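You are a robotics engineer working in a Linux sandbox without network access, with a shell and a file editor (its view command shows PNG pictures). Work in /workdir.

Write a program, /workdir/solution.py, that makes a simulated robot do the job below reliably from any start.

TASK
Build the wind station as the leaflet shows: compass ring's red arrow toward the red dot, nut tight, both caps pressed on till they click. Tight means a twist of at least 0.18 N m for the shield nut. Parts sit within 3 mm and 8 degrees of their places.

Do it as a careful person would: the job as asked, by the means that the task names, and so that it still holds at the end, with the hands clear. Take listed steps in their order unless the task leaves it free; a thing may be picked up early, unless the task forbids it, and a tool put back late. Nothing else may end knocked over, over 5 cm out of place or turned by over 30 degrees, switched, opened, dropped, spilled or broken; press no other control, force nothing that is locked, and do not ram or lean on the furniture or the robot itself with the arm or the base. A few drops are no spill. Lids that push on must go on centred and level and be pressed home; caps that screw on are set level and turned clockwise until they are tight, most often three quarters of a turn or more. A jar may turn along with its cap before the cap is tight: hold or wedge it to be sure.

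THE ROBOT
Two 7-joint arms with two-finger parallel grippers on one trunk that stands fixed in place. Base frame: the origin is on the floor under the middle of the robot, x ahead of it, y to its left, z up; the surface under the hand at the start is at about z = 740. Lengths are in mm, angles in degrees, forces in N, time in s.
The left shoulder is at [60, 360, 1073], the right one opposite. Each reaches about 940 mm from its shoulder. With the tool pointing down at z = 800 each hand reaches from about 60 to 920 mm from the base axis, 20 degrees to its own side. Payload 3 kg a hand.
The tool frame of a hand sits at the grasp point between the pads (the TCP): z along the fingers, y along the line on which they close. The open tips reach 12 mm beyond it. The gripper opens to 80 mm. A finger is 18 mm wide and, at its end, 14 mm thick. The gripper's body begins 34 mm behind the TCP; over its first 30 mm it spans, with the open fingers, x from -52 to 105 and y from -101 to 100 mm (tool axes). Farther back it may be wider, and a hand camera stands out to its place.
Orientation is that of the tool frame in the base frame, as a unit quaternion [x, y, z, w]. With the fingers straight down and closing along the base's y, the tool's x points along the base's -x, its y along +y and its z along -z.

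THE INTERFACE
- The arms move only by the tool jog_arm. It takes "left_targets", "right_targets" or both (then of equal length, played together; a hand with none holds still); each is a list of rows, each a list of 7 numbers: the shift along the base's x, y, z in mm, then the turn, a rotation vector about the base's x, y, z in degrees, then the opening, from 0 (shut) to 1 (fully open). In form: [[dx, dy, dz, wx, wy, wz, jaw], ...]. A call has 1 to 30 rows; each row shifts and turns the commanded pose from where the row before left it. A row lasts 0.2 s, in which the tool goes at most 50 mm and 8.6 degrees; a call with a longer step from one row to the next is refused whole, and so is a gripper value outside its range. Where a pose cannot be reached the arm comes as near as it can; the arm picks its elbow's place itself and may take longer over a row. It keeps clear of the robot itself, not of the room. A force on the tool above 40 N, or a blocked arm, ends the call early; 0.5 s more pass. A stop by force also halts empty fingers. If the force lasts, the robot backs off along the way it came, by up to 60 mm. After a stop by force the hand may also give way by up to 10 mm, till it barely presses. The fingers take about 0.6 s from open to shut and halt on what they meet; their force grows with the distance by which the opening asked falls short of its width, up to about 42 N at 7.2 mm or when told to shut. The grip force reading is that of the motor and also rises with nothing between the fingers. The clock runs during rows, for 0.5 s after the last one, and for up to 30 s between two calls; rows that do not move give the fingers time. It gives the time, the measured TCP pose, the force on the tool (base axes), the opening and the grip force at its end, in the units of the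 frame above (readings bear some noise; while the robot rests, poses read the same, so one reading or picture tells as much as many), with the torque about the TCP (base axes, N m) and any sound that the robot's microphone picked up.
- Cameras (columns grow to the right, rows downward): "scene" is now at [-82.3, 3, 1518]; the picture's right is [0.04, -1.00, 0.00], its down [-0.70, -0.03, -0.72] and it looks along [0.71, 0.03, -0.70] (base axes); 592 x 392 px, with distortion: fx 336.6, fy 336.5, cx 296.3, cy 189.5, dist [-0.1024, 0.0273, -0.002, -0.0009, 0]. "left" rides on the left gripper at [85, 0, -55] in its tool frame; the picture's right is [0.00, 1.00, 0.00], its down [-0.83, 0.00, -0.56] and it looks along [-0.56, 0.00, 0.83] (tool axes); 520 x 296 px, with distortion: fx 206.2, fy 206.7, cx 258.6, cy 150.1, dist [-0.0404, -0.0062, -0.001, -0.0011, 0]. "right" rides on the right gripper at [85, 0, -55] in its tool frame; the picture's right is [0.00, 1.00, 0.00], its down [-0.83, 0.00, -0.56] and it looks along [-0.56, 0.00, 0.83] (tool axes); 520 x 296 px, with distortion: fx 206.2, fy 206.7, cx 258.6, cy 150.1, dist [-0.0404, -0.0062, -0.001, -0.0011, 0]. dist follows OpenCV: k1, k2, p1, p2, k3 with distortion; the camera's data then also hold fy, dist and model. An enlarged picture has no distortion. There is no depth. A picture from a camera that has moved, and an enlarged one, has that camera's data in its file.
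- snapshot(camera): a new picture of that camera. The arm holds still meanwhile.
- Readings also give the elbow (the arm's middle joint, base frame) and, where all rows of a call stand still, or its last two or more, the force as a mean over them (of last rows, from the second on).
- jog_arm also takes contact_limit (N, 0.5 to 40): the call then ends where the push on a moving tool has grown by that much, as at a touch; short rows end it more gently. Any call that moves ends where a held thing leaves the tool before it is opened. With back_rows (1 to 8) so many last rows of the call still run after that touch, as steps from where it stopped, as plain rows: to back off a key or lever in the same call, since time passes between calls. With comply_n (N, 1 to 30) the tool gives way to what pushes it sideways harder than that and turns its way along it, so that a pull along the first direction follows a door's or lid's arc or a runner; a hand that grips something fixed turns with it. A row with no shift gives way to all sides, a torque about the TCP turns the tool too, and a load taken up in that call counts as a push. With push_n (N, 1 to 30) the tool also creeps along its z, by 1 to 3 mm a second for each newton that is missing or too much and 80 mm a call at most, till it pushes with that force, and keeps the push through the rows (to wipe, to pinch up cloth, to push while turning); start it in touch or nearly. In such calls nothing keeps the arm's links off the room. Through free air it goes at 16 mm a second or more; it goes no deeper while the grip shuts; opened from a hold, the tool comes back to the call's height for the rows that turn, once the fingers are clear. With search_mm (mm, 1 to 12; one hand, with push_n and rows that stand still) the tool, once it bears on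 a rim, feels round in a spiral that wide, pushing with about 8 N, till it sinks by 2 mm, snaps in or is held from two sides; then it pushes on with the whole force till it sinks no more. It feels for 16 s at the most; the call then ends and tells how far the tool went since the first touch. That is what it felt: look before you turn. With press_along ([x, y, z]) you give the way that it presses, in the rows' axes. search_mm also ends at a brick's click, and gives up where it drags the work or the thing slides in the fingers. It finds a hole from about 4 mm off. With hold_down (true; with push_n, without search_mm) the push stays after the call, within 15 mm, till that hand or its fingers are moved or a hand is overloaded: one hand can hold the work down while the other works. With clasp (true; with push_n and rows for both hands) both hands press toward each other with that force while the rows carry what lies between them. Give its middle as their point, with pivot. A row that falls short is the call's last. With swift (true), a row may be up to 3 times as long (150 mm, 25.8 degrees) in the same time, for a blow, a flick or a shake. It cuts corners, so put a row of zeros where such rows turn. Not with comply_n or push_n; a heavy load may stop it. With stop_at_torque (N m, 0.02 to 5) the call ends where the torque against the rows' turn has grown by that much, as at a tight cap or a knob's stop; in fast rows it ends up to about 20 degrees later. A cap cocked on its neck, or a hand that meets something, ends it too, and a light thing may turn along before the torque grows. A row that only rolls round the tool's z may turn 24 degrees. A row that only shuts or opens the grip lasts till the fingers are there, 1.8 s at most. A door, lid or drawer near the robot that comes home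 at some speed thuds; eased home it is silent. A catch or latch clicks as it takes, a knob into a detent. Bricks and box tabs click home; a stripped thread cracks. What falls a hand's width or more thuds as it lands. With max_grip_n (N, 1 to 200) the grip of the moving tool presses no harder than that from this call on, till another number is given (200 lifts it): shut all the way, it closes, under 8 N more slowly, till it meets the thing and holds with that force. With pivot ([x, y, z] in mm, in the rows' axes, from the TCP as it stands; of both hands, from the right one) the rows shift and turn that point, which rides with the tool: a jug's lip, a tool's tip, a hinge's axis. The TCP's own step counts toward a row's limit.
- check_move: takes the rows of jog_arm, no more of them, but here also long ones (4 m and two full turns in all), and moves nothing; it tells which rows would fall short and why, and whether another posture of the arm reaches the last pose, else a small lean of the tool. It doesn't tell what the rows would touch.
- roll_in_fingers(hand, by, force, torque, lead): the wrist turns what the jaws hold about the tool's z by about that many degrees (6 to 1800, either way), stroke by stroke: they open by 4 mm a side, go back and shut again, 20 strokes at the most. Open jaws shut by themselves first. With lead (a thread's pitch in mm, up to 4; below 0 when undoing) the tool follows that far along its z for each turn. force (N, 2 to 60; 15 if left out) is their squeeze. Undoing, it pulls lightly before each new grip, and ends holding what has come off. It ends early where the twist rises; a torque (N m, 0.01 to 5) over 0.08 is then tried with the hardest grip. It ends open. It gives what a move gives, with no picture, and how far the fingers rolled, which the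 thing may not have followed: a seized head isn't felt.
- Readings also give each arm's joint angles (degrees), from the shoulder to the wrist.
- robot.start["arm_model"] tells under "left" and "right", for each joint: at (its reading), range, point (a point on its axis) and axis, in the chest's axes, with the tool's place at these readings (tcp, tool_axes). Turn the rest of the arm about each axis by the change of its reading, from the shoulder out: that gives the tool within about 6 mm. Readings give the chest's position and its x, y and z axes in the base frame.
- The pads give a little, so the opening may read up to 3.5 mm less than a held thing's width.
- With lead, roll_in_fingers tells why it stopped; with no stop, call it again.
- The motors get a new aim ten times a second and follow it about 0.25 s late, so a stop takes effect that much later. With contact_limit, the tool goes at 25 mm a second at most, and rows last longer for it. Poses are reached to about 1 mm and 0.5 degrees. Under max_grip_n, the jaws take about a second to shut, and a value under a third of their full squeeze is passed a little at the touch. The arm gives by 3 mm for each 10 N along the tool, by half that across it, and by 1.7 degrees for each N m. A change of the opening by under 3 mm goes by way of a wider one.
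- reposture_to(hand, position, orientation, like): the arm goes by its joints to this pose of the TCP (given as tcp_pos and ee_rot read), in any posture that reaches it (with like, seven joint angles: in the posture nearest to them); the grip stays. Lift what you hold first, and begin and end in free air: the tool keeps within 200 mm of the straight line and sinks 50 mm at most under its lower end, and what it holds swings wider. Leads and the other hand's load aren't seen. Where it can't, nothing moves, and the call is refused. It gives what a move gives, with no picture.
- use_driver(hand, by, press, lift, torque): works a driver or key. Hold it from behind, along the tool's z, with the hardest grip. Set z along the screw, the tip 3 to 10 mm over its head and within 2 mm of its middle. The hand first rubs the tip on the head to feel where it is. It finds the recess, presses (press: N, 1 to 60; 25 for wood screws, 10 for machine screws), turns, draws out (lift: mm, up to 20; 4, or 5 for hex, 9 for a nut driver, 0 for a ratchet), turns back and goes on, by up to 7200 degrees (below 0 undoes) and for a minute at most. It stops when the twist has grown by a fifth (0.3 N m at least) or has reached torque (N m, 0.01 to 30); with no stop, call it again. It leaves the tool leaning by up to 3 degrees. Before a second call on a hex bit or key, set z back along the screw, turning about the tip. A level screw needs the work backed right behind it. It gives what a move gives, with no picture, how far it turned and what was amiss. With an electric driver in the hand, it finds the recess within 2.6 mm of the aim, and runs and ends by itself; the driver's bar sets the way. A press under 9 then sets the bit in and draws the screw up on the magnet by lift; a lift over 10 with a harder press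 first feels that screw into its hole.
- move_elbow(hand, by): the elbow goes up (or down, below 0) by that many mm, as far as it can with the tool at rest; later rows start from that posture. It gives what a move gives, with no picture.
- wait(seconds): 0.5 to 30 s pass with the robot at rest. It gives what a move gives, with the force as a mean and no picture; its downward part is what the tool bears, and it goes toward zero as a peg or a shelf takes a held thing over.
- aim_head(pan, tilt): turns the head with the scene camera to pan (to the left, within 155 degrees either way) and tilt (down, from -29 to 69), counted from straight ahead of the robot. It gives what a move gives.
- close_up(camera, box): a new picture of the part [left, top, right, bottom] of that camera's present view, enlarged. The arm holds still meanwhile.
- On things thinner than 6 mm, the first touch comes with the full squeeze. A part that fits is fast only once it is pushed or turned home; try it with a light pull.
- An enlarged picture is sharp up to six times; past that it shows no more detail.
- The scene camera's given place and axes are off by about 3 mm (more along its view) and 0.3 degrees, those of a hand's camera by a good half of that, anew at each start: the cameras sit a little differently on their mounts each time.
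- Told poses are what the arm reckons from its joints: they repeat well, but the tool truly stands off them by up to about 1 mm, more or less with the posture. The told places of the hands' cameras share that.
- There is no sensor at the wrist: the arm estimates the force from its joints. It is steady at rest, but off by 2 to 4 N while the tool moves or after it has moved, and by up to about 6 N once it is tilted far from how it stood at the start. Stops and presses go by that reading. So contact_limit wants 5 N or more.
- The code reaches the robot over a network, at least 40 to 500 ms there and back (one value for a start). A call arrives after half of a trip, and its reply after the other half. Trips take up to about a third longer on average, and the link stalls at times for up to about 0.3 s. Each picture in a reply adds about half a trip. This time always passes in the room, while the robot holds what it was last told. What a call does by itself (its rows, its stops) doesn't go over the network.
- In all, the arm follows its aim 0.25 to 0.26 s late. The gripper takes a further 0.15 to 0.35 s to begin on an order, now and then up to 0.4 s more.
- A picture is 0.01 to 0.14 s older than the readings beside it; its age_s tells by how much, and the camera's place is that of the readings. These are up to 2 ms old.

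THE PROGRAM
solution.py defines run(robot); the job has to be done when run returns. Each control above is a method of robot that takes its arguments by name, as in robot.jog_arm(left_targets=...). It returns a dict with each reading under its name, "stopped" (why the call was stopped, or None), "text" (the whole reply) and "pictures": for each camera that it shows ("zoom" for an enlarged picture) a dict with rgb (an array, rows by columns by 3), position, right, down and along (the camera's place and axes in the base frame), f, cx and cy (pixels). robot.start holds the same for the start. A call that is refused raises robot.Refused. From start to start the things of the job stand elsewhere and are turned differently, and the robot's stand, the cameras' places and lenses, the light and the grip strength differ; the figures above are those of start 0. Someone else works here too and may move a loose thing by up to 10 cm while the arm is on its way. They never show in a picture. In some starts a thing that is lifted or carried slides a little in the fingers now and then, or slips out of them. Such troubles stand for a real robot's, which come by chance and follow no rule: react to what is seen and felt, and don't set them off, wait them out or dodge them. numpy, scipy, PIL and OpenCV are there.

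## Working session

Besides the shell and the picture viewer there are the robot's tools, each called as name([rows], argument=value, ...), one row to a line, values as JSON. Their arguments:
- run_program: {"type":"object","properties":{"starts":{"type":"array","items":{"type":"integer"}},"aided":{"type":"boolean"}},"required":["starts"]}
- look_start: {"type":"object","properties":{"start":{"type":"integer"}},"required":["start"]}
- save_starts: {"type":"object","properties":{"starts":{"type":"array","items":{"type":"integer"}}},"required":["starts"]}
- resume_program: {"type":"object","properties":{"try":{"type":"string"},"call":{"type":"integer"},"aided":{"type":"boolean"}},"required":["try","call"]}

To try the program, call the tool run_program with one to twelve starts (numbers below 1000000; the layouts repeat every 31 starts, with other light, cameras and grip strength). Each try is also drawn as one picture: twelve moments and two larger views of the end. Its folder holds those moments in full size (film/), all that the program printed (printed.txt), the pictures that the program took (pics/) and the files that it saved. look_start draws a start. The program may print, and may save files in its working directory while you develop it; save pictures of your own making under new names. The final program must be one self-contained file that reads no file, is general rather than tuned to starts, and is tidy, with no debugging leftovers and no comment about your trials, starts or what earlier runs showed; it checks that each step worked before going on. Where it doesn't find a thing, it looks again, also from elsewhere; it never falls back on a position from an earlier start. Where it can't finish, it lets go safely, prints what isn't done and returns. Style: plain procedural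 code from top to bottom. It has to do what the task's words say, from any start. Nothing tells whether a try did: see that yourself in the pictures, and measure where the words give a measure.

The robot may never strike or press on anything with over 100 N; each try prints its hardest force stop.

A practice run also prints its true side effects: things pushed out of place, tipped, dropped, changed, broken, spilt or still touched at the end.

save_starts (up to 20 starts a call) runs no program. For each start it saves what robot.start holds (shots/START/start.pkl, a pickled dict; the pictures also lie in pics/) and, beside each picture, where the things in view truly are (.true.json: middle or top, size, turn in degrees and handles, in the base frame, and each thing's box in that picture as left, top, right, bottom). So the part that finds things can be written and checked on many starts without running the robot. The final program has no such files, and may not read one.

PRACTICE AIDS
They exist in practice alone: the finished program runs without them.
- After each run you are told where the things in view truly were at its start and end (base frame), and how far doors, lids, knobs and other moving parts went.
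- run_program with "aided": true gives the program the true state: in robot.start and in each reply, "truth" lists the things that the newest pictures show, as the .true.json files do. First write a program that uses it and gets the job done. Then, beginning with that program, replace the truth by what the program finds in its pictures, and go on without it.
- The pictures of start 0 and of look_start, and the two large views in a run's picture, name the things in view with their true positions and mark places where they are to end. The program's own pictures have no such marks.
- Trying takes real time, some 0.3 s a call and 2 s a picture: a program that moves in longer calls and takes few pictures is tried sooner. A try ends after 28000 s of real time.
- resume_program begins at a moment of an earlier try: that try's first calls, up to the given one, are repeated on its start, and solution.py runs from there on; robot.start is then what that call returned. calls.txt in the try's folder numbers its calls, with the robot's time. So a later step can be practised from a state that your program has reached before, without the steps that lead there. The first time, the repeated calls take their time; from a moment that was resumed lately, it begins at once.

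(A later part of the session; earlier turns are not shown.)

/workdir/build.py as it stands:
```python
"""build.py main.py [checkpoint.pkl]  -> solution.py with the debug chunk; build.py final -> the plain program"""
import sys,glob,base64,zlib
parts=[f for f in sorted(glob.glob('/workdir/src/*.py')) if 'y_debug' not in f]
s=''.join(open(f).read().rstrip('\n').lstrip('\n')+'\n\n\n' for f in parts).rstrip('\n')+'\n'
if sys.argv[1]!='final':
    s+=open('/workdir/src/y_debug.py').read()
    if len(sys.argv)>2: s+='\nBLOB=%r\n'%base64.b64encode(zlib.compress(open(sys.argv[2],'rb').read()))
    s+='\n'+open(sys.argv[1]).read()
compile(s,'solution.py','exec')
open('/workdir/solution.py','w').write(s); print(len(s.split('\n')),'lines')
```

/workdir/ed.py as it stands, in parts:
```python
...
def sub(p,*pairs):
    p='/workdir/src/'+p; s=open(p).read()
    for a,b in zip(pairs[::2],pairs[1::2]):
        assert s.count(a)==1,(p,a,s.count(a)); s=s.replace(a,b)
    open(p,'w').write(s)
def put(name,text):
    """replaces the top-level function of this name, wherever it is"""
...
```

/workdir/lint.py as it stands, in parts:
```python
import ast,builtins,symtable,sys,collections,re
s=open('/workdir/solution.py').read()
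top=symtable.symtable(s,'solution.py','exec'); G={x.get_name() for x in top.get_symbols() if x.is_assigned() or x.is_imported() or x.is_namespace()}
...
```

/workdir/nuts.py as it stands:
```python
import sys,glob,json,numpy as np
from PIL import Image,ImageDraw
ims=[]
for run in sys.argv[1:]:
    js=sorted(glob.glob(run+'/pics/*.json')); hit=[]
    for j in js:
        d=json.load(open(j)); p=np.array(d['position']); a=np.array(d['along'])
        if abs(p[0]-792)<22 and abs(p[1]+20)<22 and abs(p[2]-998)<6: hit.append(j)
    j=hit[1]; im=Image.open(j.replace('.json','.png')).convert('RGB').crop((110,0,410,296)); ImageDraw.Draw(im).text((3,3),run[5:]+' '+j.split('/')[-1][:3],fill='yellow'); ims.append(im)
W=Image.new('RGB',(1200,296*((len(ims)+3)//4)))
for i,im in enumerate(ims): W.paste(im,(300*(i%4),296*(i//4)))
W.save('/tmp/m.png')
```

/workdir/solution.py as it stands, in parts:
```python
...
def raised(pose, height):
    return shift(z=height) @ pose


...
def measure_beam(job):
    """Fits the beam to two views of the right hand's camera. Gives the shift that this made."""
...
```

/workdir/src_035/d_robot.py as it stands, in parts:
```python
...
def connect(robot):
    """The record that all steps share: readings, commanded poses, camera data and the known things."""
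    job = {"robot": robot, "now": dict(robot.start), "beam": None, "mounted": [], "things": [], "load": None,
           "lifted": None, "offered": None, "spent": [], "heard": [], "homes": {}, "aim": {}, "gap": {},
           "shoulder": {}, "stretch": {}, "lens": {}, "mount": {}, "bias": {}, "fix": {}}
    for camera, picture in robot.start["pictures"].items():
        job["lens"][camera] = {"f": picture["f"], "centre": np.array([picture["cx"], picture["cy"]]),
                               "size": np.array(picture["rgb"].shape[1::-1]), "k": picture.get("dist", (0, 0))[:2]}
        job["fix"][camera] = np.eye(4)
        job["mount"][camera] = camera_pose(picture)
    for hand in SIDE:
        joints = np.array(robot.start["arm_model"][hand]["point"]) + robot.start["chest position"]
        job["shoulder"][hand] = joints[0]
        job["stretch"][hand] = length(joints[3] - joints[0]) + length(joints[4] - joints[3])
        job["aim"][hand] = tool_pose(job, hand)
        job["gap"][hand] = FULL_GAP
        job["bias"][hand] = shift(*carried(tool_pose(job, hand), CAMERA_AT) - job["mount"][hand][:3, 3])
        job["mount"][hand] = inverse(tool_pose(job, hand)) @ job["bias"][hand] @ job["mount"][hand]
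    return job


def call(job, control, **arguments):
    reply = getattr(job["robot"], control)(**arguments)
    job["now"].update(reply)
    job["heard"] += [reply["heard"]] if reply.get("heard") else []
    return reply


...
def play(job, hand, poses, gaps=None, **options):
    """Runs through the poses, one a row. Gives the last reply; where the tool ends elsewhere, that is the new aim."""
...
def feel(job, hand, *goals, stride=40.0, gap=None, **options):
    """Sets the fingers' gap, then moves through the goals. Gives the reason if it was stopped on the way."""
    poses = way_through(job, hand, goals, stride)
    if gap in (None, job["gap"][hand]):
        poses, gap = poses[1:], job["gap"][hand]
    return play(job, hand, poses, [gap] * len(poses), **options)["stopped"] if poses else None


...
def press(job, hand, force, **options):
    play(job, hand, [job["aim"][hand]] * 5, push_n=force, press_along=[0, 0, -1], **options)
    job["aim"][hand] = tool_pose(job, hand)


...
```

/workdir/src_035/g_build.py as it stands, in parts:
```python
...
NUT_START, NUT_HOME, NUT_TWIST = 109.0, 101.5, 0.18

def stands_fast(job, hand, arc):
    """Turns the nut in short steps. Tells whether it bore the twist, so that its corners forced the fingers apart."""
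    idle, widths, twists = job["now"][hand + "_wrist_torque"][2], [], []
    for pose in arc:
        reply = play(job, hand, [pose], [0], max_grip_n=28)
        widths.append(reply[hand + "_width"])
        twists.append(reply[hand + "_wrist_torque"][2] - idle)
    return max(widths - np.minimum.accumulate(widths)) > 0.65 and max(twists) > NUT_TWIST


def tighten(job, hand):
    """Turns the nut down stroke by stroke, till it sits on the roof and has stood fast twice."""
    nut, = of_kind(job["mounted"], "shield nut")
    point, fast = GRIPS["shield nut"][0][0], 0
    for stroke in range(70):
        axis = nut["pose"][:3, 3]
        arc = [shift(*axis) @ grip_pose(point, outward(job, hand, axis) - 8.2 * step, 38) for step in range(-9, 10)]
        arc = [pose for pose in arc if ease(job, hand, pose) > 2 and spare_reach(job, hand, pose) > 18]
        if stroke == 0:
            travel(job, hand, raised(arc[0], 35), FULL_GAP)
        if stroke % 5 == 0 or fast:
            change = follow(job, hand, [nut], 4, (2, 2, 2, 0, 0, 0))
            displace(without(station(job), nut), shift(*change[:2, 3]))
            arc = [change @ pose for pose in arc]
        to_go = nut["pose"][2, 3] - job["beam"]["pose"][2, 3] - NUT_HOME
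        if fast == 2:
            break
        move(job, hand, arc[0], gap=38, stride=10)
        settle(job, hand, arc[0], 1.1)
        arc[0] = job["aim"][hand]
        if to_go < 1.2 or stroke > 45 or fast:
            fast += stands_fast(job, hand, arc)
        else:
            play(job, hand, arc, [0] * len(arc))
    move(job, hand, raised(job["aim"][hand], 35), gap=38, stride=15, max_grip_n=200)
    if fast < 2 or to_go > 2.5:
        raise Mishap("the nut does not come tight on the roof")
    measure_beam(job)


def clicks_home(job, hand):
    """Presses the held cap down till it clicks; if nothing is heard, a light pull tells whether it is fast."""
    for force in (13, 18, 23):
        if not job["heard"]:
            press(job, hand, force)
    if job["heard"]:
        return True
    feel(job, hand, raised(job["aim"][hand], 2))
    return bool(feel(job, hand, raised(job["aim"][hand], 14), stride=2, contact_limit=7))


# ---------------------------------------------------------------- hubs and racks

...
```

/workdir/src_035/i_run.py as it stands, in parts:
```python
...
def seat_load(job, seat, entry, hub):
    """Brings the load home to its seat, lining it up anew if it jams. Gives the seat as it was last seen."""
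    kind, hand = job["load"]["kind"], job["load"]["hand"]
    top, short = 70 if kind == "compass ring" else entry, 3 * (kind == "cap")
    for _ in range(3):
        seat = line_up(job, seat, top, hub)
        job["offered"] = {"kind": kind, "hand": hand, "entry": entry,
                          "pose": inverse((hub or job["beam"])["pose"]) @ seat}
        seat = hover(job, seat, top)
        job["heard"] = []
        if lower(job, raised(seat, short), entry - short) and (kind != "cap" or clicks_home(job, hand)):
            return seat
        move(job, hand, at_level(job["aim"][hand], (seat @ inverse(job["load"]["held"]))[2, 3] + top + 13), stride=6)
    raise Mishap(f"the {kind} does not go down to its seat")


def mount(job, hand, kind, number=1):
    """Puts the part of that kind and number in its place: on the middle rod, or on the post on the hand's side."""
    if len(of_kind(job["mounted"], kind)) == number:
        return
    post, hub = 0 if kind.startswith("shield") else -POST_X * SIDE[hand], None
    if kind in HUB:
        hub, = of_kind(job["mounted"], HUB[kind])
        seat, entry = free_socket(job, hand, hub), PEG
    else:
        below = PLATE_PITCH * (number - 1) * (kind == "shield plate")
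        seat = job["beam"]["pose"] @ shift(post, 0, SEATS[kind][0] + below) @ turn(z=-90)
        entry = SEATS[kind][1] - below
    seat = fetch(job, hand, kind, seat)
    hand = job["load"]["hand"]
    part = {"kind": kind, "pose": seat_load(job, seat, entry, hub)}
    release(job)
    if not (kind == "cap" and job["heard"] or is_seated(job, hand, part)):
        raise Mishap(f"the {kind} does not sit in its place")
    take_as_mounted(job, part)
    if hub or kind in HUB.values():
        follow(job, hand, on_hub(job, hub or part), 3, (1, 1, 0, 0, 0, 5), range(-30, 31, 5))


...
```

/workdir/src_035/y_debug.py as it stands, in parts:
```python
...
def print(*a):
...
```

View /tmp/m.png

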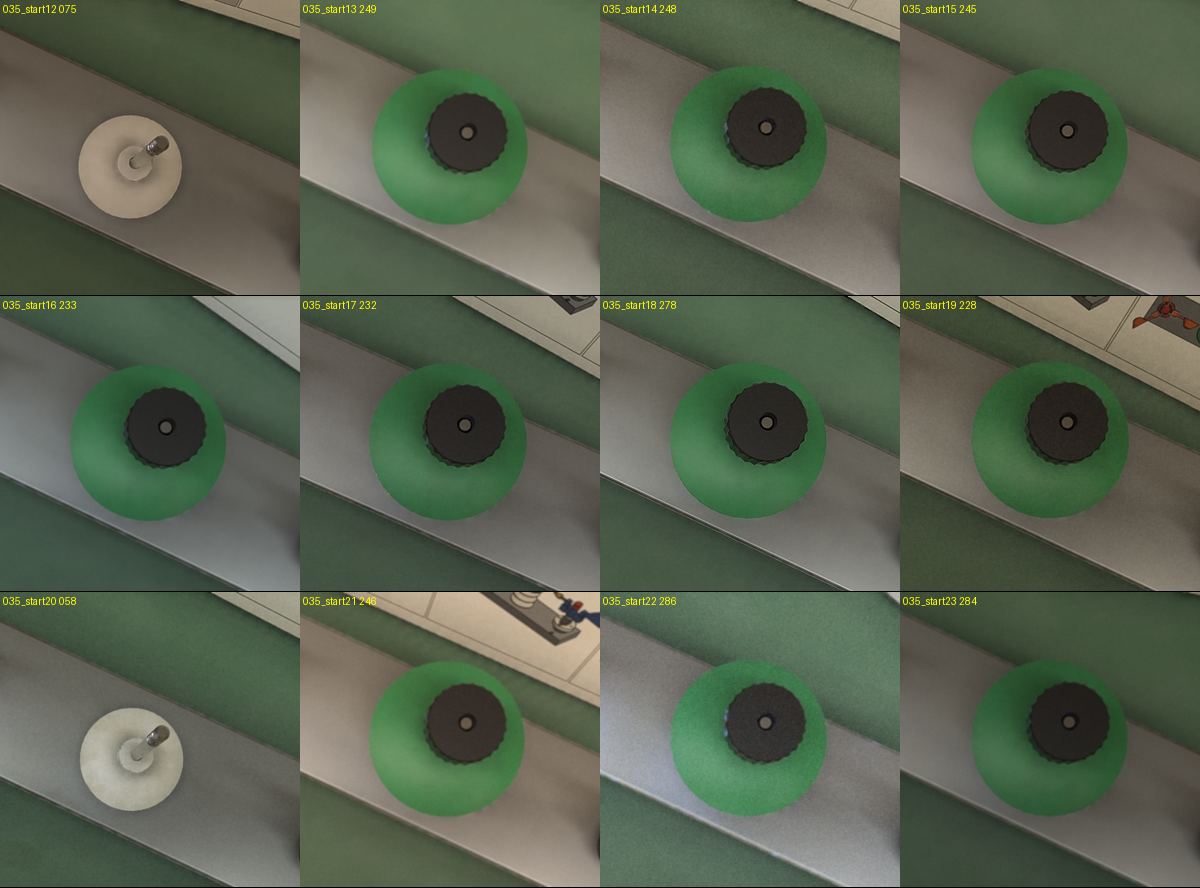

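```bash
cd /workdir && sed -i 's/j=hit\[1\]/j=hit[-1]/' nuts.py && python3 nuts.py runs/035_start12 runs/035_start20 && cat runs/0[23]*/printed.txt | grep -E ">> heard" | sort | uniq -c && grep -n "heard" src/*.py && cat > /tmp/p.py <<'EOF'
import sys; sys.path.insert(0,'/workdir')
from ed import *
sub('d_robot.py','"heard": [], ','"clicked": False, ',
'''    job["heard"] += [reply["heard"]] if reply.get("heard") else []
''','''    job["clicked"] |= any(sound in str(reply.get("heard")) for sound in ("snap", "click"))
''')
put('stands_fast','''
def twist_borne(job, hand, arc):
    """Turns the nut in short steps. Gives the twist on it if it stood fast, forcing the fingers apart; else 0."""
    idle, widths, twists = job["now"][hand + "_wrist_torque"][2], [], []
    for pose in arc:
        reply = play(job, hand, [pose], [0], max_grip_n=28)
        widths.append(reply[hand + "_width"])
        twists.append(reply[hand + "_wrist_torque"][2] - idle)
    return max(twists) if max(widths - np.minimum.accumulate(widths)) > 0.65 else 0
''')
sub('g_build.py','''GRIPS["shield nut"][0][0], 0
''','''GRIPS["shield nut"][0][0], []
''','if fast == 2:','if len(fast) == 2:',
'''            fast += stands_fast(job, hand, arc)
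''','''            twist = twist_borne(job, hand, arc)
            if twist > NUT_TWIST:
                fast.append(twist)
''','if fast < 2 or','if len(fast) < 2 or',
'''on the roof")
    measure_beam(job)''','''on the roof")
    print(f"The nut is tight: it stands fast under {max(fast):.2f} N m.")
    measure_beam(job)''')
put('clicks_home','''
def clicks_home(job, hand):
    """Presses the held cap down till it clicks; if nothing is heard, a light pull tells whether it is fast."""
    for force in (13, 18, 23):
        if not job["clicked"]:
            press(job, hand, force)
    if job["clicked"]:
        print("A cap has clicked home.")
        return True
    feel(job, hand, raised(job["aim"][hand], 2))
    return bool(feel(job, hand, raised(job["aim"][hand], 14), stride=2, contact_limit=7))
''')
sub('i_run.py','job["heard"] = []','job["clicked"] = False','kind == "cap" and job["heard"]','kind == "cap" and job["clicked"]')
EOF
python3 /tmp/p.py && python3 build.py final && python3 lint.py && grep -n "heard" solution.py && sed -n '/^def tighten/,/^def clicks/p' solution.py
```

```text
     97         >> heard: snap
     31         >> heard: thud
      2         >> heard: thud, thud
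src/d_robot.py:14:           "lifted": None, "offered": None, "spent": [], "heard": [], "homes": {}, "aim": {}, "gap": {},
src/d_robot.py:35:    job["heard"] += [reply["heard"]] if reply.get("heard") else []
src/g_build.py:47:    """Presses the held cap down till it clicks; if nothing is heard, a light pull tells whether it is fast."""
src/g_build.py:49:        if not job["heard"]:
src/g_build.py:51:    if job["heard"]:
src/i_run.py:39:        job["heard"] = []
src/i_run.py:62:    if not (kind == "cap" and job["heard"] or is_seated(job, hand, part)):
1949 lines
unused globals: ['run']
498:    job["clicked"] |= any(sound in str(reply.get("heard")) for sound in ("snap", "click"))
1234:    """Presses the held cap down till it clicks; if nothing is heard, a light pull tells whether it is fast."""
def tighten(job, hand):
    """Turns the nut down stroke by stroke, till it sits on the roof and has stood fast twice."""
    nut, = of_kind(job["mounted"], "shield nut")
    point, fast = GRIPS["shield nut"][0][0], []
    for stroke in range(70):
        axis = nut["pose"][:3, 3]
        arc = [shift(*axis) @ grip_pose(point, outward(job, hand, axis) - 8.2 * step, 38) for step in range(-9, 10)]
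        arc = [pose for pose in arc if ease(job, hand, pose) > 2 and spare_reach(job, hand, pose) > 18]
        if stroke == 0:
            travel(job, hand, raised(arc[0], 35), FULL_GAP)
        if stroke % 5 == 0 or fast:
            change = follow(job, hand, [nut], 4, (2, 2, 2, 0, 0, 0))
            displace(without(station(job), nut), shift(*change[:2, 3]))
            arc = [change @ pose for pose in arc]
        to_go = nut["pose"][2, 3] - job["beam"]["pose"][2, 3] - NUT_HOME
        if len(fast) == 2:
            break
        move(job, hand, arc[0], gap=38, stride=10)
        settle(job, hand, arc[0], 1.1)
        arc[0] = job["aim"][hand]
        if to_go < 1.2 or stroke > 45 or fast:
            twist = twist_borne(job, hand, arc)
            if twist > NUT_TWIST:
                fast.append(twist)
        else:
            play(job, hand, arc, [0] * len(arc))
    move(job, hand, raised(job["aim"][hand], 35), gap=38, stride=15, max_grip_n=200)
    if len(fast) < 2 or to_go > 2.5:
        raise Mishap("the nut does not come tight on the roof")
    print(f"The nut is tight: it stands fast under {max(fast):.2f} N m.")
    measure_beam(job)


def clicks_home(job, hand):
```

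View /tmp/m.png

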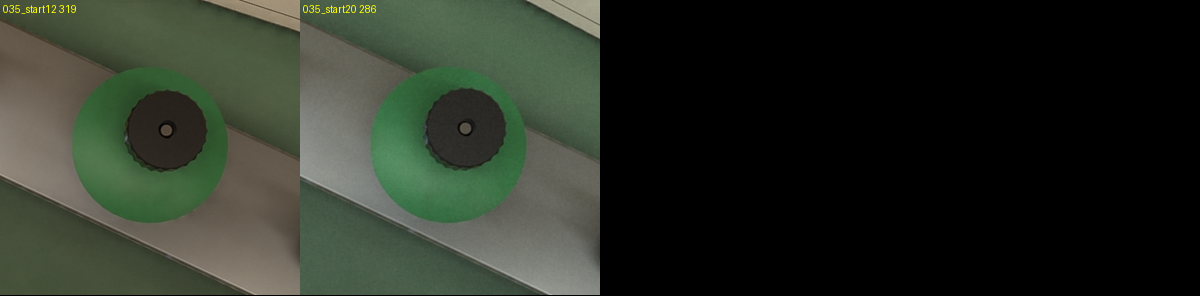

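```bash
cd /workdir && python3 build.py e0.py
```

```text
2165 lines
```

run_program(starts=[43,44,45,46,47,48,49,50,51,52,53,54])

```text
start 43: the program ran to its end; ended at 1091 s after 575 calls; force stops 0; side effects: none; picture: runs/036_start43/film.png
truly, at the start (base frame, mm): spindle bearing middle [649.0, 73.0, 753.0], turned -101.0 degrees; spindle bearing middle [639.0, 24.0, 753.0], turned -101.0 degrees; rotor hub middle [734.0, 225.0, 752.0], turned -73.0 degrees; wind scoop middle [823.0, 234.0, 775.0], turned 123.0 degrees; wind scoop middle [886.0, 274.0, 775.0], turned 123.0 degrees; wind scoop middle [949.0, 315.0, 775.0], turned 123.0 degrees; compass ring middle [635.0, -178.0, 745.0], turned -53.0 degrees; vane hub middle [614.0, -305.0, 752.0], turned -94.0 degrees; vane tail middle [820.0, -394.0, 785.0], turned -97.0 degrees; vane pointer middle [762.0, -374.0, 768.0], turned -97.0 degrees; shield plate middle [729.0, 72.0, 751.0], turned -89.0 degrees; shield plate middle [727.0, -41.0, 751.0], turned -93.0 degrees; shield plate middle [725.0, -153.0, 751.0], turned -93.0 degrees; shield roof middle [682.0, -281.0, 751.0], turned -98.0 degrees; spindle cap middle [629.0, -25.0, 758.0], turned -101.0 degrees; spindle cap middle [619.0, -74.0, 758.0], turned -101.0 degrees
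truly, at the end (base frame, mm): spindle bearing middle [830.0, 102.0, 809.0], turned -110.0 degrees; spindle bearing middle [829.0, -168.0, 809.0], turned -122.0 degrees; rotor hub middle [834.0, 105.0, 825.0], turned 31.0 degrees; wind scoop middle [824.0, 46.0, 836.0], turned -89.0 degrees; wind scoop middle [882.0, 126.0, 836.0], turned 31.0 degrees; wind scoop middle [784.0, 136.0, 836.0], turned 151.0 degrees; compass ring middle [829.0, -168.0, 783.0], turned 90.0 degrees; vane hub middle [829.0, -168.0, 825.0], turned -91.0 degrees; vane tail middle [828.0, -227.0, 846.0], turned -91.0 degrees; vane pointer middle [830.0, -122.0, 829.0], turned 89.0 degrees; shield plate middle [829.0, -33.0, 812.0], turned -104.0 degrees; shield plate middle [830.0, -33.0, 794.0], turned -93.0 degrees; shield plate middle [830.0, -33.0, 776.0], turned -93.0 degrees; shield roof middle [829.0, -33.0, 830.0], turned -84.0 degrees; spindle cap middle [830.0, 102.0, 846.0], turned -87.0 degrees; spindle cap middle [829.0, -168.0, 846.0], turned -117.0 degrees
 q[-17, -10, -1, 145, 0, 45, -128] {'seconds': 0.5} 
CHECKPOINT end clock 1091.3




































































































































































































































































































































































































































































































































































































































































































































































































































































































































































































































































































































































































































































































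























































































































































































































































































































































































































































































































































































































































































































































































































































































































































































































































































 TROUBLES [(24, 'a move of the left hand was stopped in row 6 (left hand): the force on the tool changed by')] step 26

start 44: the program ran to its end; ended at 1051 s after 547 calls; force stops 0; side effects: none; picture: runs/036_start44/film.png
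truly, at the start (base frame, mm): spindle bearing middle [624.0, 34.0, 753.0], turned -90.0 degrees; spindle bearing middle [623.0, -16.0, 753.0], turned -90.0 degrees; rotor hub middle [752.0, 190.0, 752.0], turned -92.0 degrees; wind scoop middle [810.0, 308.0, 775.0], turned 119.0 degrees; wind scoop middle [876.0, 345.0, 775.0], turned 119.0 degrees; wind scoop middle [941.0, 381.0, 775.0], turned 119.0 degrees; compass ring middle [646.0, -201.0, 745.0], turned -61.0 degrees; vane hub middle [644.0, -314.0, 752.0], turned -92.0 degrees; vane tail middle [892.0, -279.0, 785.0], turned -87.0 degrees; vane pointer middle [831.0, -270.0, 768.0], turned -88.0 degrees; shield plate middle [724.0, 92.0, 751.0], turned -72.0 degrees; shield plate middle [706.0, -11.0, 751.0], turned -109.0 degrees; shield plate middle [694.0, -102.0, 751.0], turned -89.0 degrees; shield roof middle [753.0, -278.0, 751.0], turned -93.0 degrees; spindle cap middle [623.0, -66.0, 758.0], turned -90.0 degrees; spindle cap middle [623.0, -116.0, 758.0], turned -90.0 degrees
truly, at the end (base frame, mm): spindle bearing middle [831.0, 104.0, 809.0], turned -71.0 degrees; spindle bearing middle [830.0, -166.0, 809.0], turned -38.0 degrees; rotor hub middle [835.0, 106.0, 825.0], turned 30.0 degrees; wind scoop middle [883.0, 126.0, 836.0], turned 30.0 degrees; wind scoop middle [785.0, 138.0, 836.0], turned 150.0 degrees; wind scoop middle [824.0, 47.0, 836.0], turned -90.0 degrees; compass ring middle [830.0, -166.0, 783.0], turned 90.0 degrees; vane hub middle [830.0, -166.0, 825.0], turned -90.0 degrees; vane tail middle [830.0, -225.0, 846.0], turned -90.0 degrees; vane pointer middle [830.0, -120.0, 829.0], turned 90.0 degrees; shield plate middle [831.0, -31.0, 812.0], turned -89.0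 degrees; shield plate middle [831.0, -31.0, 794.0], turned -125.0 degrees; shield plate middle [830.0, -31.0, 776.0], turned -15.0 degrees; shield roof middle [831.0, -31.0, 830.0], turned -79.0 degrees; spindle cap middle [831.0, 104.0, 846.0], turned -76.0 degrees; spindle cap middle [830.0, -166.0, 846.0], turned -75.0 degrees
ion is built.
 1050.5 r wai [479.5, -499.2, 979.9] F[0.0, -0.8, 1.1] T[0.27, 0.05, 0.0] w46.0 g0 q[-38, -11, 20, 145, 6, 45, -133] {'seconds': 0.5} 
CHECKPOINT end clock 1050.5


































































































































































































































































































































































































































































































































































































































































































































































































































































































































































































































































































































































































































































































































































































































































































































































































































































































































































































































































































































































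

























































































































































































































































































































































































































 TROUBLES None step 26

start 45: the program ran to its end; ended at 1023 s after 526 calls; force stops 0; side effects: none; picture: runs/036_start45/film.png
truly, at the start (base frame, mm): spindle bearing middle [614.0, 74.0, 753.0], turned -89.0 degrees; spindle bearing middle [614.0, 24.0, 753.0], turned -89.0 degrees; rotor hub middle [616.0, 175.0, 752.0], turned -91.0 degrees; wind scoop middle [698.0, 286.0, 775.0], turned 103.0 degrees; wind scoop middle [772.0, 302.0, 775.0], turned 103.0 degrees; wind scoop middle [845.0, 319.0, 775.0], turned 103.0 degrees; compass ring middle [632.0, -157.0, 745.0], turned -42.0 degrees; vane hub middle [612.0, -261.0, 752.0], turned -96.0 degrees; vane tail middle [906.0, -309.0, 785.0], turned -87.0 degrees; vane pointer middle [845.0, -301.0, 768.0], turned -87.0 degrees; shield plate middle [708.0, 56.0, 751.0], turned -95.0 degrees; shield plate middle [735.0, -29.0, 751.0], turned -87.0 degrees; shield plate middle [720.0, -116.0, 751.0], turned -81.0 degrees; shield roof middle [721.0, -274.0, 751.0], turned -107.0 degrees; spindle cap middle [615.0, -26.0, 758.0], turned -89.0 degrees; spindle cap middle [615.0, -76.0, 758.0], turned -89.0 degrees
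truly, at the end (base frame, mm): spindle bearing middle [833.0, 99.0, 809.0], turned -93.0 degrees; spindle bearing middle [829.0, -171.0, 809.0], turned -129.0 degrees; rotor hub middle [837.0, 101.0, 825.0], turned 28.0 degrees; wind scoop middle [886.0, 119.0, 836.0], turned 28.0 degrees; wind scoop middle [789.0, 135.0, 836.0], turned 148.0 degrees; wind scoop middle [824.0, 43.0, 836.0], turned -92.0 degrees; compass ring middle [828.0, -171.0, 783.0], turned 89.0 degrees; vane hub middle [829.0, -171.0, 825.0], turned -93.0 degrees; vane tail middle [827.0, -229.0, 846.0], turned -93.0 degrees; vane pointer middle [831.0, -125.0, 829.0], turned 87.0 degrees; shield plate middle [831.0, -36.0, 812.0], turned -112.0 degrees; shield plate middle [831.0, -36.0, 794.0], turned -91.0 degrees; shield plate middle [831.0, -36.0, 776.0], turned -83.0 degrees; shield roof middle [831.0, -36.0, 830.0], turned -94.0 degrees; spindle cap middle [833.0, 99.0, 846.0], turned -75.0 degrees; spindle cap middle [829.0, -171.0, 846.0], turned -75.0 degrees
is built.
 1022.8 r wai [479.9, -500.0, 980.0] F[-0.2, -0.4, 1.5] T[-0.14, 0.03, -0.01] w46.3 g0 q[-17, -10, -1, 145, 0, 45, -128] {'seconds': 0.5} 
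CHECKPOINT end clock 1022.8




























































































































































































































































































































































































































































































































































































































































































































































































































































































































































































































































































































































































































































































































































































































































































































































































































































































































































































































































































































































































































































































































































































































































































































































































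 TROUBLES None step 26

start 46: the program ran to its end; ended at 1001 s after 500 calls; force stops 0; side effects: none; picture: runs/036_start46/film.png
truly, at the start (base frame, mm): spindle bearing middle [636.0, 49.0, 753.0], turned -96.0 degrees; spindle bearing middle [631.0, 0.0, 753.0], turned -96.0 degrees; rotor hub middle [663.0, 152.0, 752.0], turned -99.0 degrees; wind scoop middle [756.0, 257.0, 775.0], turned 108.0 degrees; wind scoop middle [827.0, 280.0, 775.0], turned 108.0 degrees; wind scoop middle [899.0, 304.0, 775.0], turned 108.0 degrees; compass ring middle [649.0, -182.0, 745.0], turned -59.0 degrees; vane hub middle [594.0, -289.0, 752.0], turned -89.0 degrees; vane tail middle [859.0, -404.0, 785.0], turned -113.0 degrees; vane pointer middle [809.0, -370.0, 768.0], turned -113.0 degrees; shield plate middle [734.0, 52.0, 751.0], turned -86.0 degrees; shield plate middle [709.0, -37.0, 751.0], turned -90.0 degrees; shield plate middle [734.0, -164.0, 751.0], turned -92.0 degrees; shield roof middle [696.0, -290.0, 751.0], turned -76.0 degrees; spindle cap middle [626.0, -50.0, 758.0], turned -96.0 degrees; spindle cap middle [621.0, -100.0, 758.0], turned -96.0 degrees
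truly, at the end (base frame, mm): spindle bearing middle [831.0, 103.0, 809.0], turned -76.0 degrees; spindle bearing middle [830.0, -167.0, 809.0], turned -43.0 degrees; rotor hub middle [835.0, 105.0, 825.0], turned 28.0 degrees; wind scoop middle [883.0, 124.0, 836.0], turned 28.0 degrees; wind scoop middle [786.0, 138.0, 836.0], turned 148.0 degrees; wind scoop middle [822.0, 46.0, 836.0], turned -92.0 degrees; compass ring middle [830.0, -167.0, 783.0], turned 90.0 degrees; vane hub middle [830.0, -167.0, 825.0], turned -91.0 degrees; vane tail middle [830.0, -226.0, 846.0], turned -91.0 degrees; vane pointer middle [831.0, -121.0, 829.0], turned 89.0 degrees; shield plate middle [831.0, -32.0, 812.0], turned -102.0 degrees; shield plate middle [831.0, -32.0, 794.0], turned -91.0 degrees; shield plate middle [831.0, -32.0, 776.0], turned -93.0 degrees; shield roof middle [831.0, -32.0, 830.0], turned -59.0 degrees; spindle cap middle [831.0, 103.0, 846.0], turned -81.0 degrees; spindle cap middle [830.0, -167.0, 846.0], turned -81.0 degrees
, 980.1] F[-0.3, -1.3, -0.8] T[0.07, 0.15, -0.13] w46.1 g0 q[-39, -11, 21, 146, 6, 45, -133] {'seconds': 0.5} 
CHECKPOINT end clock 1001.2













































































































































































































































































































































































































































































































































































































































































































































































































































































































































































































































































































































































































































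














































































































































































































































































































































































































































































































































































































































































































































































































































































































































































































































































































































 TROUBLES [(14, 'the vane hub is not where it was')] step 26

start 47: the program ran to its end; ended at 1121 s after 570 calls; force stops 0; side effects: none; picture: runs/036_start47/film.png
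truly, at the start (base frame, mm): spindle bearing middle [598.0, 41.0, 753.0], turned -85.0 degrees; spindle bearing middle [602.0, -9.0, 753.0], turned -85.0 degrees; rotor hub middle [622.0, 146.0, 752.0], turned -78.0 degrees; wind scoop middle [722.0, 288.0, 775.0], turned 104.0 degrees; wind scoop middle [794.0, 306.0, 775.0], turned 104.0 degrees; wind scoop middle [867.0, 325.0, 775.0], turned 104.0 degrees; compass ring middle [628.0, -201.0, 745.0], turned -52.0 degrees; vane hub middle [630.0, -301.0, 752.0], turned -94.0 degrees; vane tail middle [849.0, -358.0, 785.0], turned -124.0 degrees; vane pointer middle [806.0, -315.0, 768.0], turned -124.0 degrees; shield plate middle [725.0, 101.0, 751.0], turned -67.0 degrees; shield plate middle [688.0, -35.0, 751.0], turned -84.0 degrees; shield plate middle [726.0, -127.0, 751.0], turned -83.0 degrees; shield roof middle [703.0, -309.0, 751.0], turned -97.0 degrees; spindle cap middle [606.0, -59.0, 758.0], turned -85.0 degrees; spindle cap middle [611.0, -109.0, 758.0], turned -85.0 degrees
truly, at the end (base frame, mm): spindle bearing middle [829.0, 105.0, 809.0], turned -73.0 degrees; spindle bearing middle [830.0, -166.0, 809.0], turned -123.0 degrees; rotor hub middle [833.0, 107.0, 825.0], turned 27.0 degrees; wind scoop middle [882.0, 124.0, 836.0], turned 27.0 degrees; wind scoop middle [819.0, 48.0, 836.0], turned -93.0 degrees; wind scoop middle [784.0, 140.0, 836.0], turned 147.0 degrees; compass ring middle [830.0, -165.0, 783.0], turned 90.0 degrees; vane hub middle [830.0, -166.0, 825.0], turned -91.0 degrees; vane tail middle [830.0, -224.0, 846.0], turned -91.0 degrees; vane pointer middle [830.0, -119.0, 829.0], turned 89.0 degrees; shield plate middle [829.0, -30.0, 812.0], turned -82.0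 degrees; shield plate middle [829.0, -30.0, 794.0], turned -84.0 degrees; shield plate middle [829.0, -30.0, 776.0], turned -83.0 degrees; shield roof middle [829.0, -30.0, 830.0], turned -82.0 degrees; spindle cap middle [828.0, 105.0, 846.0], turned -71.0 degrees; spindle cap middle [830.0, -165.0, 846.0], turned -40.0 degrees
 2.7, -2.2] T[-0.22, -0.24, -0.04] w45.8 g0 q[-12, -11, -7, 145, -2, 45, -127] {'seconds': 0.5} 
CHECKPOINT end clock 1120.9























































































































































































































































































































































































































































































































































































































































































































































































































































































































































































































































































































































































































































































































































































































































































































































































































































































































































































































































































































































































































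




































































































































































































































































































































































 TROUBLES [(24, 'the rotor hub does not stay where it is turned')] step 26

start 48: the program ran to its end; ended at 1141 s after 485 calls; force stops 0; side effects: none; picture: runs/036_start48/film.png
truly, at the start (base frame, mm): spindle bearing middle [631.0, 50.0, 753.0], turned -84.0 degrees; spindle bearing middle [637.0, 0.0, 753.0], turned -84.0 degrees; rotor hub middle [721.0, 201.0, 752.0], turned -79.0 degrees; wind scoop middle [751.0, 327.0, 775.0], turned 109.0 degrees; wind scoop middle [821.0, 352.0, 775.0], turned 109.0 degrees; wind scoop middle [892.0, 377.0, 775.0], turned 109.0 degrees; compass ring middle [637.0, -188.0, 745.0], turned -26.0 degrees; vane hub middle [636.0, -292.0, 752.0], turned -109.0 degrees; vane tail middle [913.0, -316.0, 785.0], turned -100.0 degrees; vane pointer middle [856.0, -294.0, 768.0], turned -101.0 degrees; shield plate middle [735.0, 73.0, 751.0], turned -84.0 degrees; shield plate middle [726.0, -26.0, 751.0], turned -82.0 degrees; shield plate middle [723.0, -170.0, 751.0], turned -85.0 degrees; shield roof middle [762.0, -271.0, 751.0], turned -82.0 degrees; spindle cap middle [643.0, -50.0, 758.0], turned -84.0 degrees; spindle cap middle [648.0, -99.0, 758.0], turned -84.0 degrees
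truly, at the end (base frame, mm): spindle bearing middle [829.0, 101.0, 809.0], turned -64.0 degrees; spindle bearing middle [828.0, -168.0, 809.0], turned -28.0 degrees; rotor hub middle [825.0, 104.0, 825.0], turned 149.0 degrees; wind scoop middle [882.0, 123.0, 836.0], turned 29.0 degrees; wind scoop middle [784.0, 136.0, 836.0], turned 149.0 degrees; wind scoop middle [822.0, 45.0, 836.0], turned -91.0 degrees; compass ring middle [829.0, -168.0, 783.0], turned 90.0 degrees; vane hub middle [829.0, -169.0, 825.0], turned -91.0 degrees; vane tail middle [828.0, -227.0, 846.0], turned -91.0 degrees; vane pointer middle [830.0, -122.0, 829.0], turned 89.0 degrees; shield plate middle [829.0, -33.0, 812.0], turned -100.0 degrees; shield plate middle [829.0, -33.0, 794.0], turned -87.0 degrees; shield plate middle [829.0, -34.0, 776.0], turned -86.0 degrees; shield roof middle [829.0, -33.0, 830.0], turned -64.0 degrees; spindle cap middle [830.0, 102.0, 846.0], turned -69.0 degrees; spindle cap middle [829.0, -168.0, 846.0], turned -54.0 degrees
n is built.
 1141.2 r wai [480.3, -499.5, 979.5] F[-0.4, 0.4, 0.7] T[-0.05, 0.09, 0.14] w45.9 g0 q[-40, -11, 22, 145, 6, 46, -133] {'seconds': 0.5} 
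CHECKPOINT end clock 1141.2




























































































































































































































































































































































































































































































































































































































































































































































































































































































































































































































































































































































































































































































































































































































































































































































































































































































































































































































































































































































































































































































































































































































































































































































































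 TROUBLES None step 26

start 49: the program ran to its end; ended at 1025 s after 501 calls; force stops 0; side effects: none; picture: runs/036_start49/film.png
truly, at the start (base frame, mm): spindle bearing middle [642.0, 56.0, 753.0], turned -86.0 degrees; spindle bearing middle [645.0, 6.0, 753.0], turned -86.0 degrees; rotor hub middle [673.0, 207.0, 752.0], turned -83.0 degrees; wind scoop middle [793.0, 229.0, 775.0], turned 119.0 degrees; wind scoop middle [858.0, 266.0, 775.0], turned 119.0 degrees; wind scoop middle [924.0, 303.0, 775.0], turned 119.0 degrees; compass ring middle [638.0, -180.0, 745.0], turned -55.0 degrees; vane hub middle [661.0, -290.0, 752.0], turned -92.0 degrees; vane tail middle [888.0, -324.0, 785.0], turned -61.0 degrees; vane pointer middle [830.0, -343.0, 768.0], turned -61.0 degrees; shield plate middle [726.0, 56.0, 751.0], turned -89.0 degrees; shield plate middle [723.0, -28.0, 751.0], turned -89.0 degrees; shield plate middle [728.0, -142.0, 751.0], turned -88.0 degrees; shield roof middle [735.0, -275.0, 751.0], turned -90.0 degrees; spindle cap middle [648.0, -44.0, 758.0], turned -86.0 degrees; spindle cap middle [652.0, -94.0, 758.0], turned -86.0 degrees
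truly, at the end (base frame, mm): spindle bearing middle [830.0, 102.0, 809.0], turned -68.0 degrees; spindle bearing middle [829.0, -168.0, 809.0], turned -31.0 degrees; rotor hub middle [826.0, 105.0, 825.0], turned 149.0 degrees; wind scoop middle [883.0, 124.0, 836.0], turned 29.0 degrees; wind scoop middle [785.0, 137.0, 836.0], turned 149.0 degrees; wind scoop middle [822.0, 46.0, 836.0], turned -91.0 degrees; compass ring middle [829.0, -167.0, 783.0], turned 90.0 degrees; vane hub middle [830.0, -168.0, 825.0], turned -91.0 degrees; vane tail middle [829.0, -226.0, 846.0], turned -91.0 degrees; vane pointer middle [831.0, -121.0, 829.0], turned 89.0 degrees; shield plate middle [830.0, -33.0, 812.0], turned -105.0 degrees; shield plate middle [830.0, -33.0, 794.0], turned -60.0 degrees; shield plate middle [830.0, -32.0, 776.0], turned -89.0 degrees; shield roof middle [830.0, -33.0, 830.0], turned -76.0 degrees; spindle cap middle [830.0, 102.0, 846.0], turned -71.0 degrees; spindle cap middle [829.0, -168.0, 846.0], turned -42.0 degrees
 is built.
 1024.4 r wai [480.1, -499.5, 979.8] F[-2.1, 0.7, 0.1] T[0.02, -0.06, -0.19] w46.4 g0 q[-18, -10, -1, 145, 0, 45, -128] {'seconds': 0.5} 
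CHECKPOINT end clock 1024.4




























































































































































































































































































































































































































































































































































































































































































































































































































































































































































































































































































































































































































































































































































































































































































































































































































































































































































































































































































































































































































































































































































































































































































































































































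 TROUBLES None step 26

start 50: the program ran to its end; ended at 909 s after 467 calls; force stops 0; side effects: none; picture: runs/036_start50/film.png
truly, at the start (base frame, mm): spindle bearing middle [625.0, 70.0, 753.0], turned -91.0 degrees; spindle bearing middle [624.0, 20.0, 753.0], turned -91.0 degrees; rotor hub middle [654.0, 152.0, 752.0], turned -78.0 degrees; wind scoop middle [657.0, 336.0, 775.0], turned 64.0 degrees; wind scoop middle [724.0, 302.0, 775.0], turned 64.0 degrees; wind scoop middle [791.0, 269.0, 775.0], turned 64.0 degrees; compass ring middle [633.0, -169.0, 745.0], turned -34.0 degrees; vane hub middle [584.0, -260.0, 752.0], turned -93.0 degrees; vane tail middle [890.0, -395.0, 785.0], turned -88.0 degrees; vane pointer middle [829.0, -386.0, 768.0], turned -88.0 degrees; shield plate middle [712.0, 49.0, 751.0], turned -93.0 degrees; shield plate middle [709.0, -37.0, 751.0], turned -86.0 degrees; shield plate middle [728.0, -134.0, 751.0], turned -90.0 degrees; shield roof middle [748.0, -300.0, 751.0], turned -94.0 degrees; spindle cap middle [624.0, -30.0, 758.0], turned -91.0 degrees; spindle cap middle [623.0, -80.0, 758.0], turned -91.0 degrees
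truly, at the end (base frame, mm): spindle bearing middle [831.0, 103.0, 809.0], turned -91.0 degrees; spindle bearing middle [830.0, -167.0, 809.0], turned -127.0 degrees; rotor hub middle [826.0, 105.0, 825.0], turned 149.0 degrees; wind scoop middle [883.0, 124.0, 836.0], turned 29.0 degrees; wind scoop middle [785.0, 138.0, 836.0], turned 149.0 degrees; wind scoop middle [822.0, 47.0, 836.0], turned -91.0 degrees; compass ring middle [829.0, -166.0, 783.0], turned 90.0 degrees; vane hub middle [830.0, -167.0, 825.0], turned -91.0 degrees; vane tail middle [829.0, -225.0, 846.0], turned -91.0 degrees; vane pointer middle [831.0, -120.0, 829.0], turned 89.0 degrees; shield plate middle [830.0, -32.0, 812.0], turned -108.0 degrees; shield plate middle [830.0, -32.0, 794.0], turned -87.0 degrees; shield plate middle [830.0, -32.0, 776.0], turned -90.0 degrees; shield roof middle [830.0, -32.0, 830.0], turned -79.0 degrees; spindle cap middle [830.0, 103.0, 846.0], turned -76.0 degrees; spindle cap middle [830.0, -167.0, 846.0], turned -76.0 degrees
on is built.
  909.1 r wai [479.8, -499.5, 979.7] F[0.1, -1.5, 0.3] T[0.06, 0.15, -0.05] w45.9 g0 q[-39, -11, 20, 145, 6, 45, -133] {'seconds': 0.5} 
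CHECKPOINT end clock 909.1




























































































































































































































































































































































































































































































































































































































































































































































































































































































































































































































































































































































































































































































































































































































































































































































































































































































































































































































































































































































































































































































































































































































































































































































































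 TROUBLES None step 26

start 51: the program ran to its end; ended at 953 s after 466 calls; force stops 0; side effects: none; picture: runs/036_start51/film.png
truly, at the start (base frame, mm): spindle bearing middle [651.0, 67.0, 753.0], turned -98.0 degrees; spindle bearing middle [644.0, 17.0, 753.0], turned -98.0 degrees; rotor hub middle [631.0, 152.0, 752.0], turned -101.0 degrees; wind scoop middle [649.0, 268.0, 775.0], turned 118.0 degrees; wind scoop middle [716.0, 303.0, 775.0], turned 118.0 degrees; wind scoop middle [782.0, 338.0, 775.0], turned 118.0 degrees; compass ring middle [620.0, -180.0, 745.0], turned -56.0 degrees; vane hub middle [626.0, -311.0, 752.0], turned -81.0 degrees; vane tail middle [887.0, -304.0, 785.0], turned -87.0 degrees; vane pointer middle [826.0, -294.0, 768.0], turned -87.0 degrees; shield plate middle [726.0, 74.0, 751.0], turned -86.0 degrees; shield plate middle [725.0, -30.0, 751.0], turned -90.0 degrees; shield plate middle [725.0, -125.0, 751.0], turned -90.0 degrees; shield roof middle [700.0, -294.0, 751.0], turned -74.0 degrees; spindle cap middle [637.0, -32.0, 758.0], turned -98.0 degrees; spindle cap middle [629.0, -82.0, 758.0], turned -98.0 degrees
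truly, at the end (base frame, mm): spindle bearing middle [829.0, 101.0, 809.0], turned -106.0 degrees; spindle bearing middle [828.0, -169.0, 809.0], turned -136.0 degrees; rotor hub middle [833.0, 103.0, 825.0], turned 31.0 degrees; wind scoop middle [881.0, 124.0, 836.0], turned 31.0 degrees; wind scoop middle [782.0, 134.0, 836.0], turned 151.0 degrees; wind scoop middle [823.0, 44.0, 836.0], turned -89.0 degrees; compass ring middle [829.0, -168.0, 783.0], turned 90.0 degrees; vane hub middle [828.0, -169.0, 825.0], turned -91.0 degrees; vane tail middle [828.0, -227.0, 846.0], turned -91.0 degrees; vane pointer middle [830.0, -122.0, 829.0], turned 89.0 degrees; shield plate middle [828.0, -34.0, 812.0], turned -101.0 degrees; shield plate middle [828.0, -34.0, 794.0], turned -91.0 degrees; shield plate middle [829.0, -34.0, 776.0], turned -90.0 degrees; shield roof middle [828.0, -33.0, 830.0], turned -59.0 degrees; spindle cap middle [829.0, 101.0, 846.0], turned -84.0 degrees; spindle cap middle [828.0, -169.0, 846.0], turned -39.0 degrees
n is built.
  952.7 r wai [480.1, -500.3, 980.1] F[-0.8, 0.1, -0.2] T[0.11, -0.01, 0.06] w46.1 g0 q[-38, -11, 20, 145, 5, 46, -133] {'seconds': 0.5} 
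CHECKPOINT end clock 952.7




























































































































































































































































































































































































































































































































































































































































































































































































































































































































































































































































































































































































































































































































































































































































































































































































































































































































































































































































































































































































































































































































































































































































































































































































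 TROUBLES None step 26

start 52: the program ran to its end; ended at 1111 s after 520 calls; force stops 0; side effects: none; picture: runs/036_start52/film.png
truly, at the start (base frame, mm): spindle bearing middle [609.0, 58.0, 753.0], turned -81.0 degrees; spindle bearing middle [617.0, 8.0, 753.0], turned -81.0 degrees; rotor hub middle [651.0, 160.0, 752.0], turned -65.0 degrees; wind scoop middle [780.0, 290.0, 775.0], turned 94.0 degrees; wind scoop middle [855.0, 294.0, 775.0], turned 93.0 degrees; wind scoop middle [930.0, 299.0, 775.0], turned 93.0 degrees; compass ring middle [629.0, -198.0, 745.0], turned -62.0 degrees; vane hub middle [628.0, -298.0, 752.0], turned -70.0 degrees; vane tail middle [862.0, -404.0, 785.0], turned -61.0 degrees; vane pointer middle [804.0, -423.0, 768.0], turned -61.0 degrees; shield plate middle [719.0, 66.0, 751.0], turned -86.0 degrees; shield plate middle [718.0, -39.0, 751.0], turned -69.0 degrees; shield plate middle [726.0, -146.0, 751.0], turned -106.0 degrees; shield roof middle [798.0, -260.0, 751.0], turned -90.0 degrees; spindle cap middle [624.0, -41.0, 758.0], turned -81.0 degrees; spindle cap middle [632.0, -90.0, 758.0], turned -81.0 degrees
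truly, at the end (base frame, mm): spindle bearing middle [829.0, 99.0, 809.0], turned -38.0 degrees; spindle bearing middle [827.0, -171.0, 809.0], turned -42.0 degrees; rotor hub middle [825.0, 102.0, 825.0], turned 149.0 degrees; wind scoop middle [882.0, 121.0, 836.0], turned 29.0 degrees; wind scoop middle [784.0, 133.0, 836.0], turned 149.0 degrees; wind scoop middle [822.0, 43.0, 836.0], turned -91.0 degrees; compass ring middle [827.0, -170.0, 783.0], turned 90.0 degrees; vane hub middle [827.0, -171.0, 825.0], turned -92.0 degrees; vane tail middle [826.0, -229.0, 846.0], turned -92.0 degrees; vane pointer middle [829.0, -124.0, 829.0], turned 88.0 degrees; shield plate middle [828.0, -35.0, 812.0], turned -97.0 degrees; shield plate middle [828.0, -36.0, 794.0], turned -69.0 degrees; shield plate middle [828.0, -36.0, 776.0], turned -106.0 degrees; shield roof middle [828.0, -36.0, 830.0], turned -76.0 degrees; spindle cap middle [829.0, 99.0, 846.0], turned -66.0 degrees; spindle cap middle [827.0, -171.0, 846.0], turned -34.0 degrees
 q[-38, -11, 20, 145, 6, 45, -132] {'seconds': 0.5} 
CHECKPOINT end clock 1110.9








































































































































































































































































































































































































































































































































































































































































































































































































































































































































































































































































































































































































































































































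



















































































































































































































































































































































































































































































































































































































































































































































































































































































































































































































































































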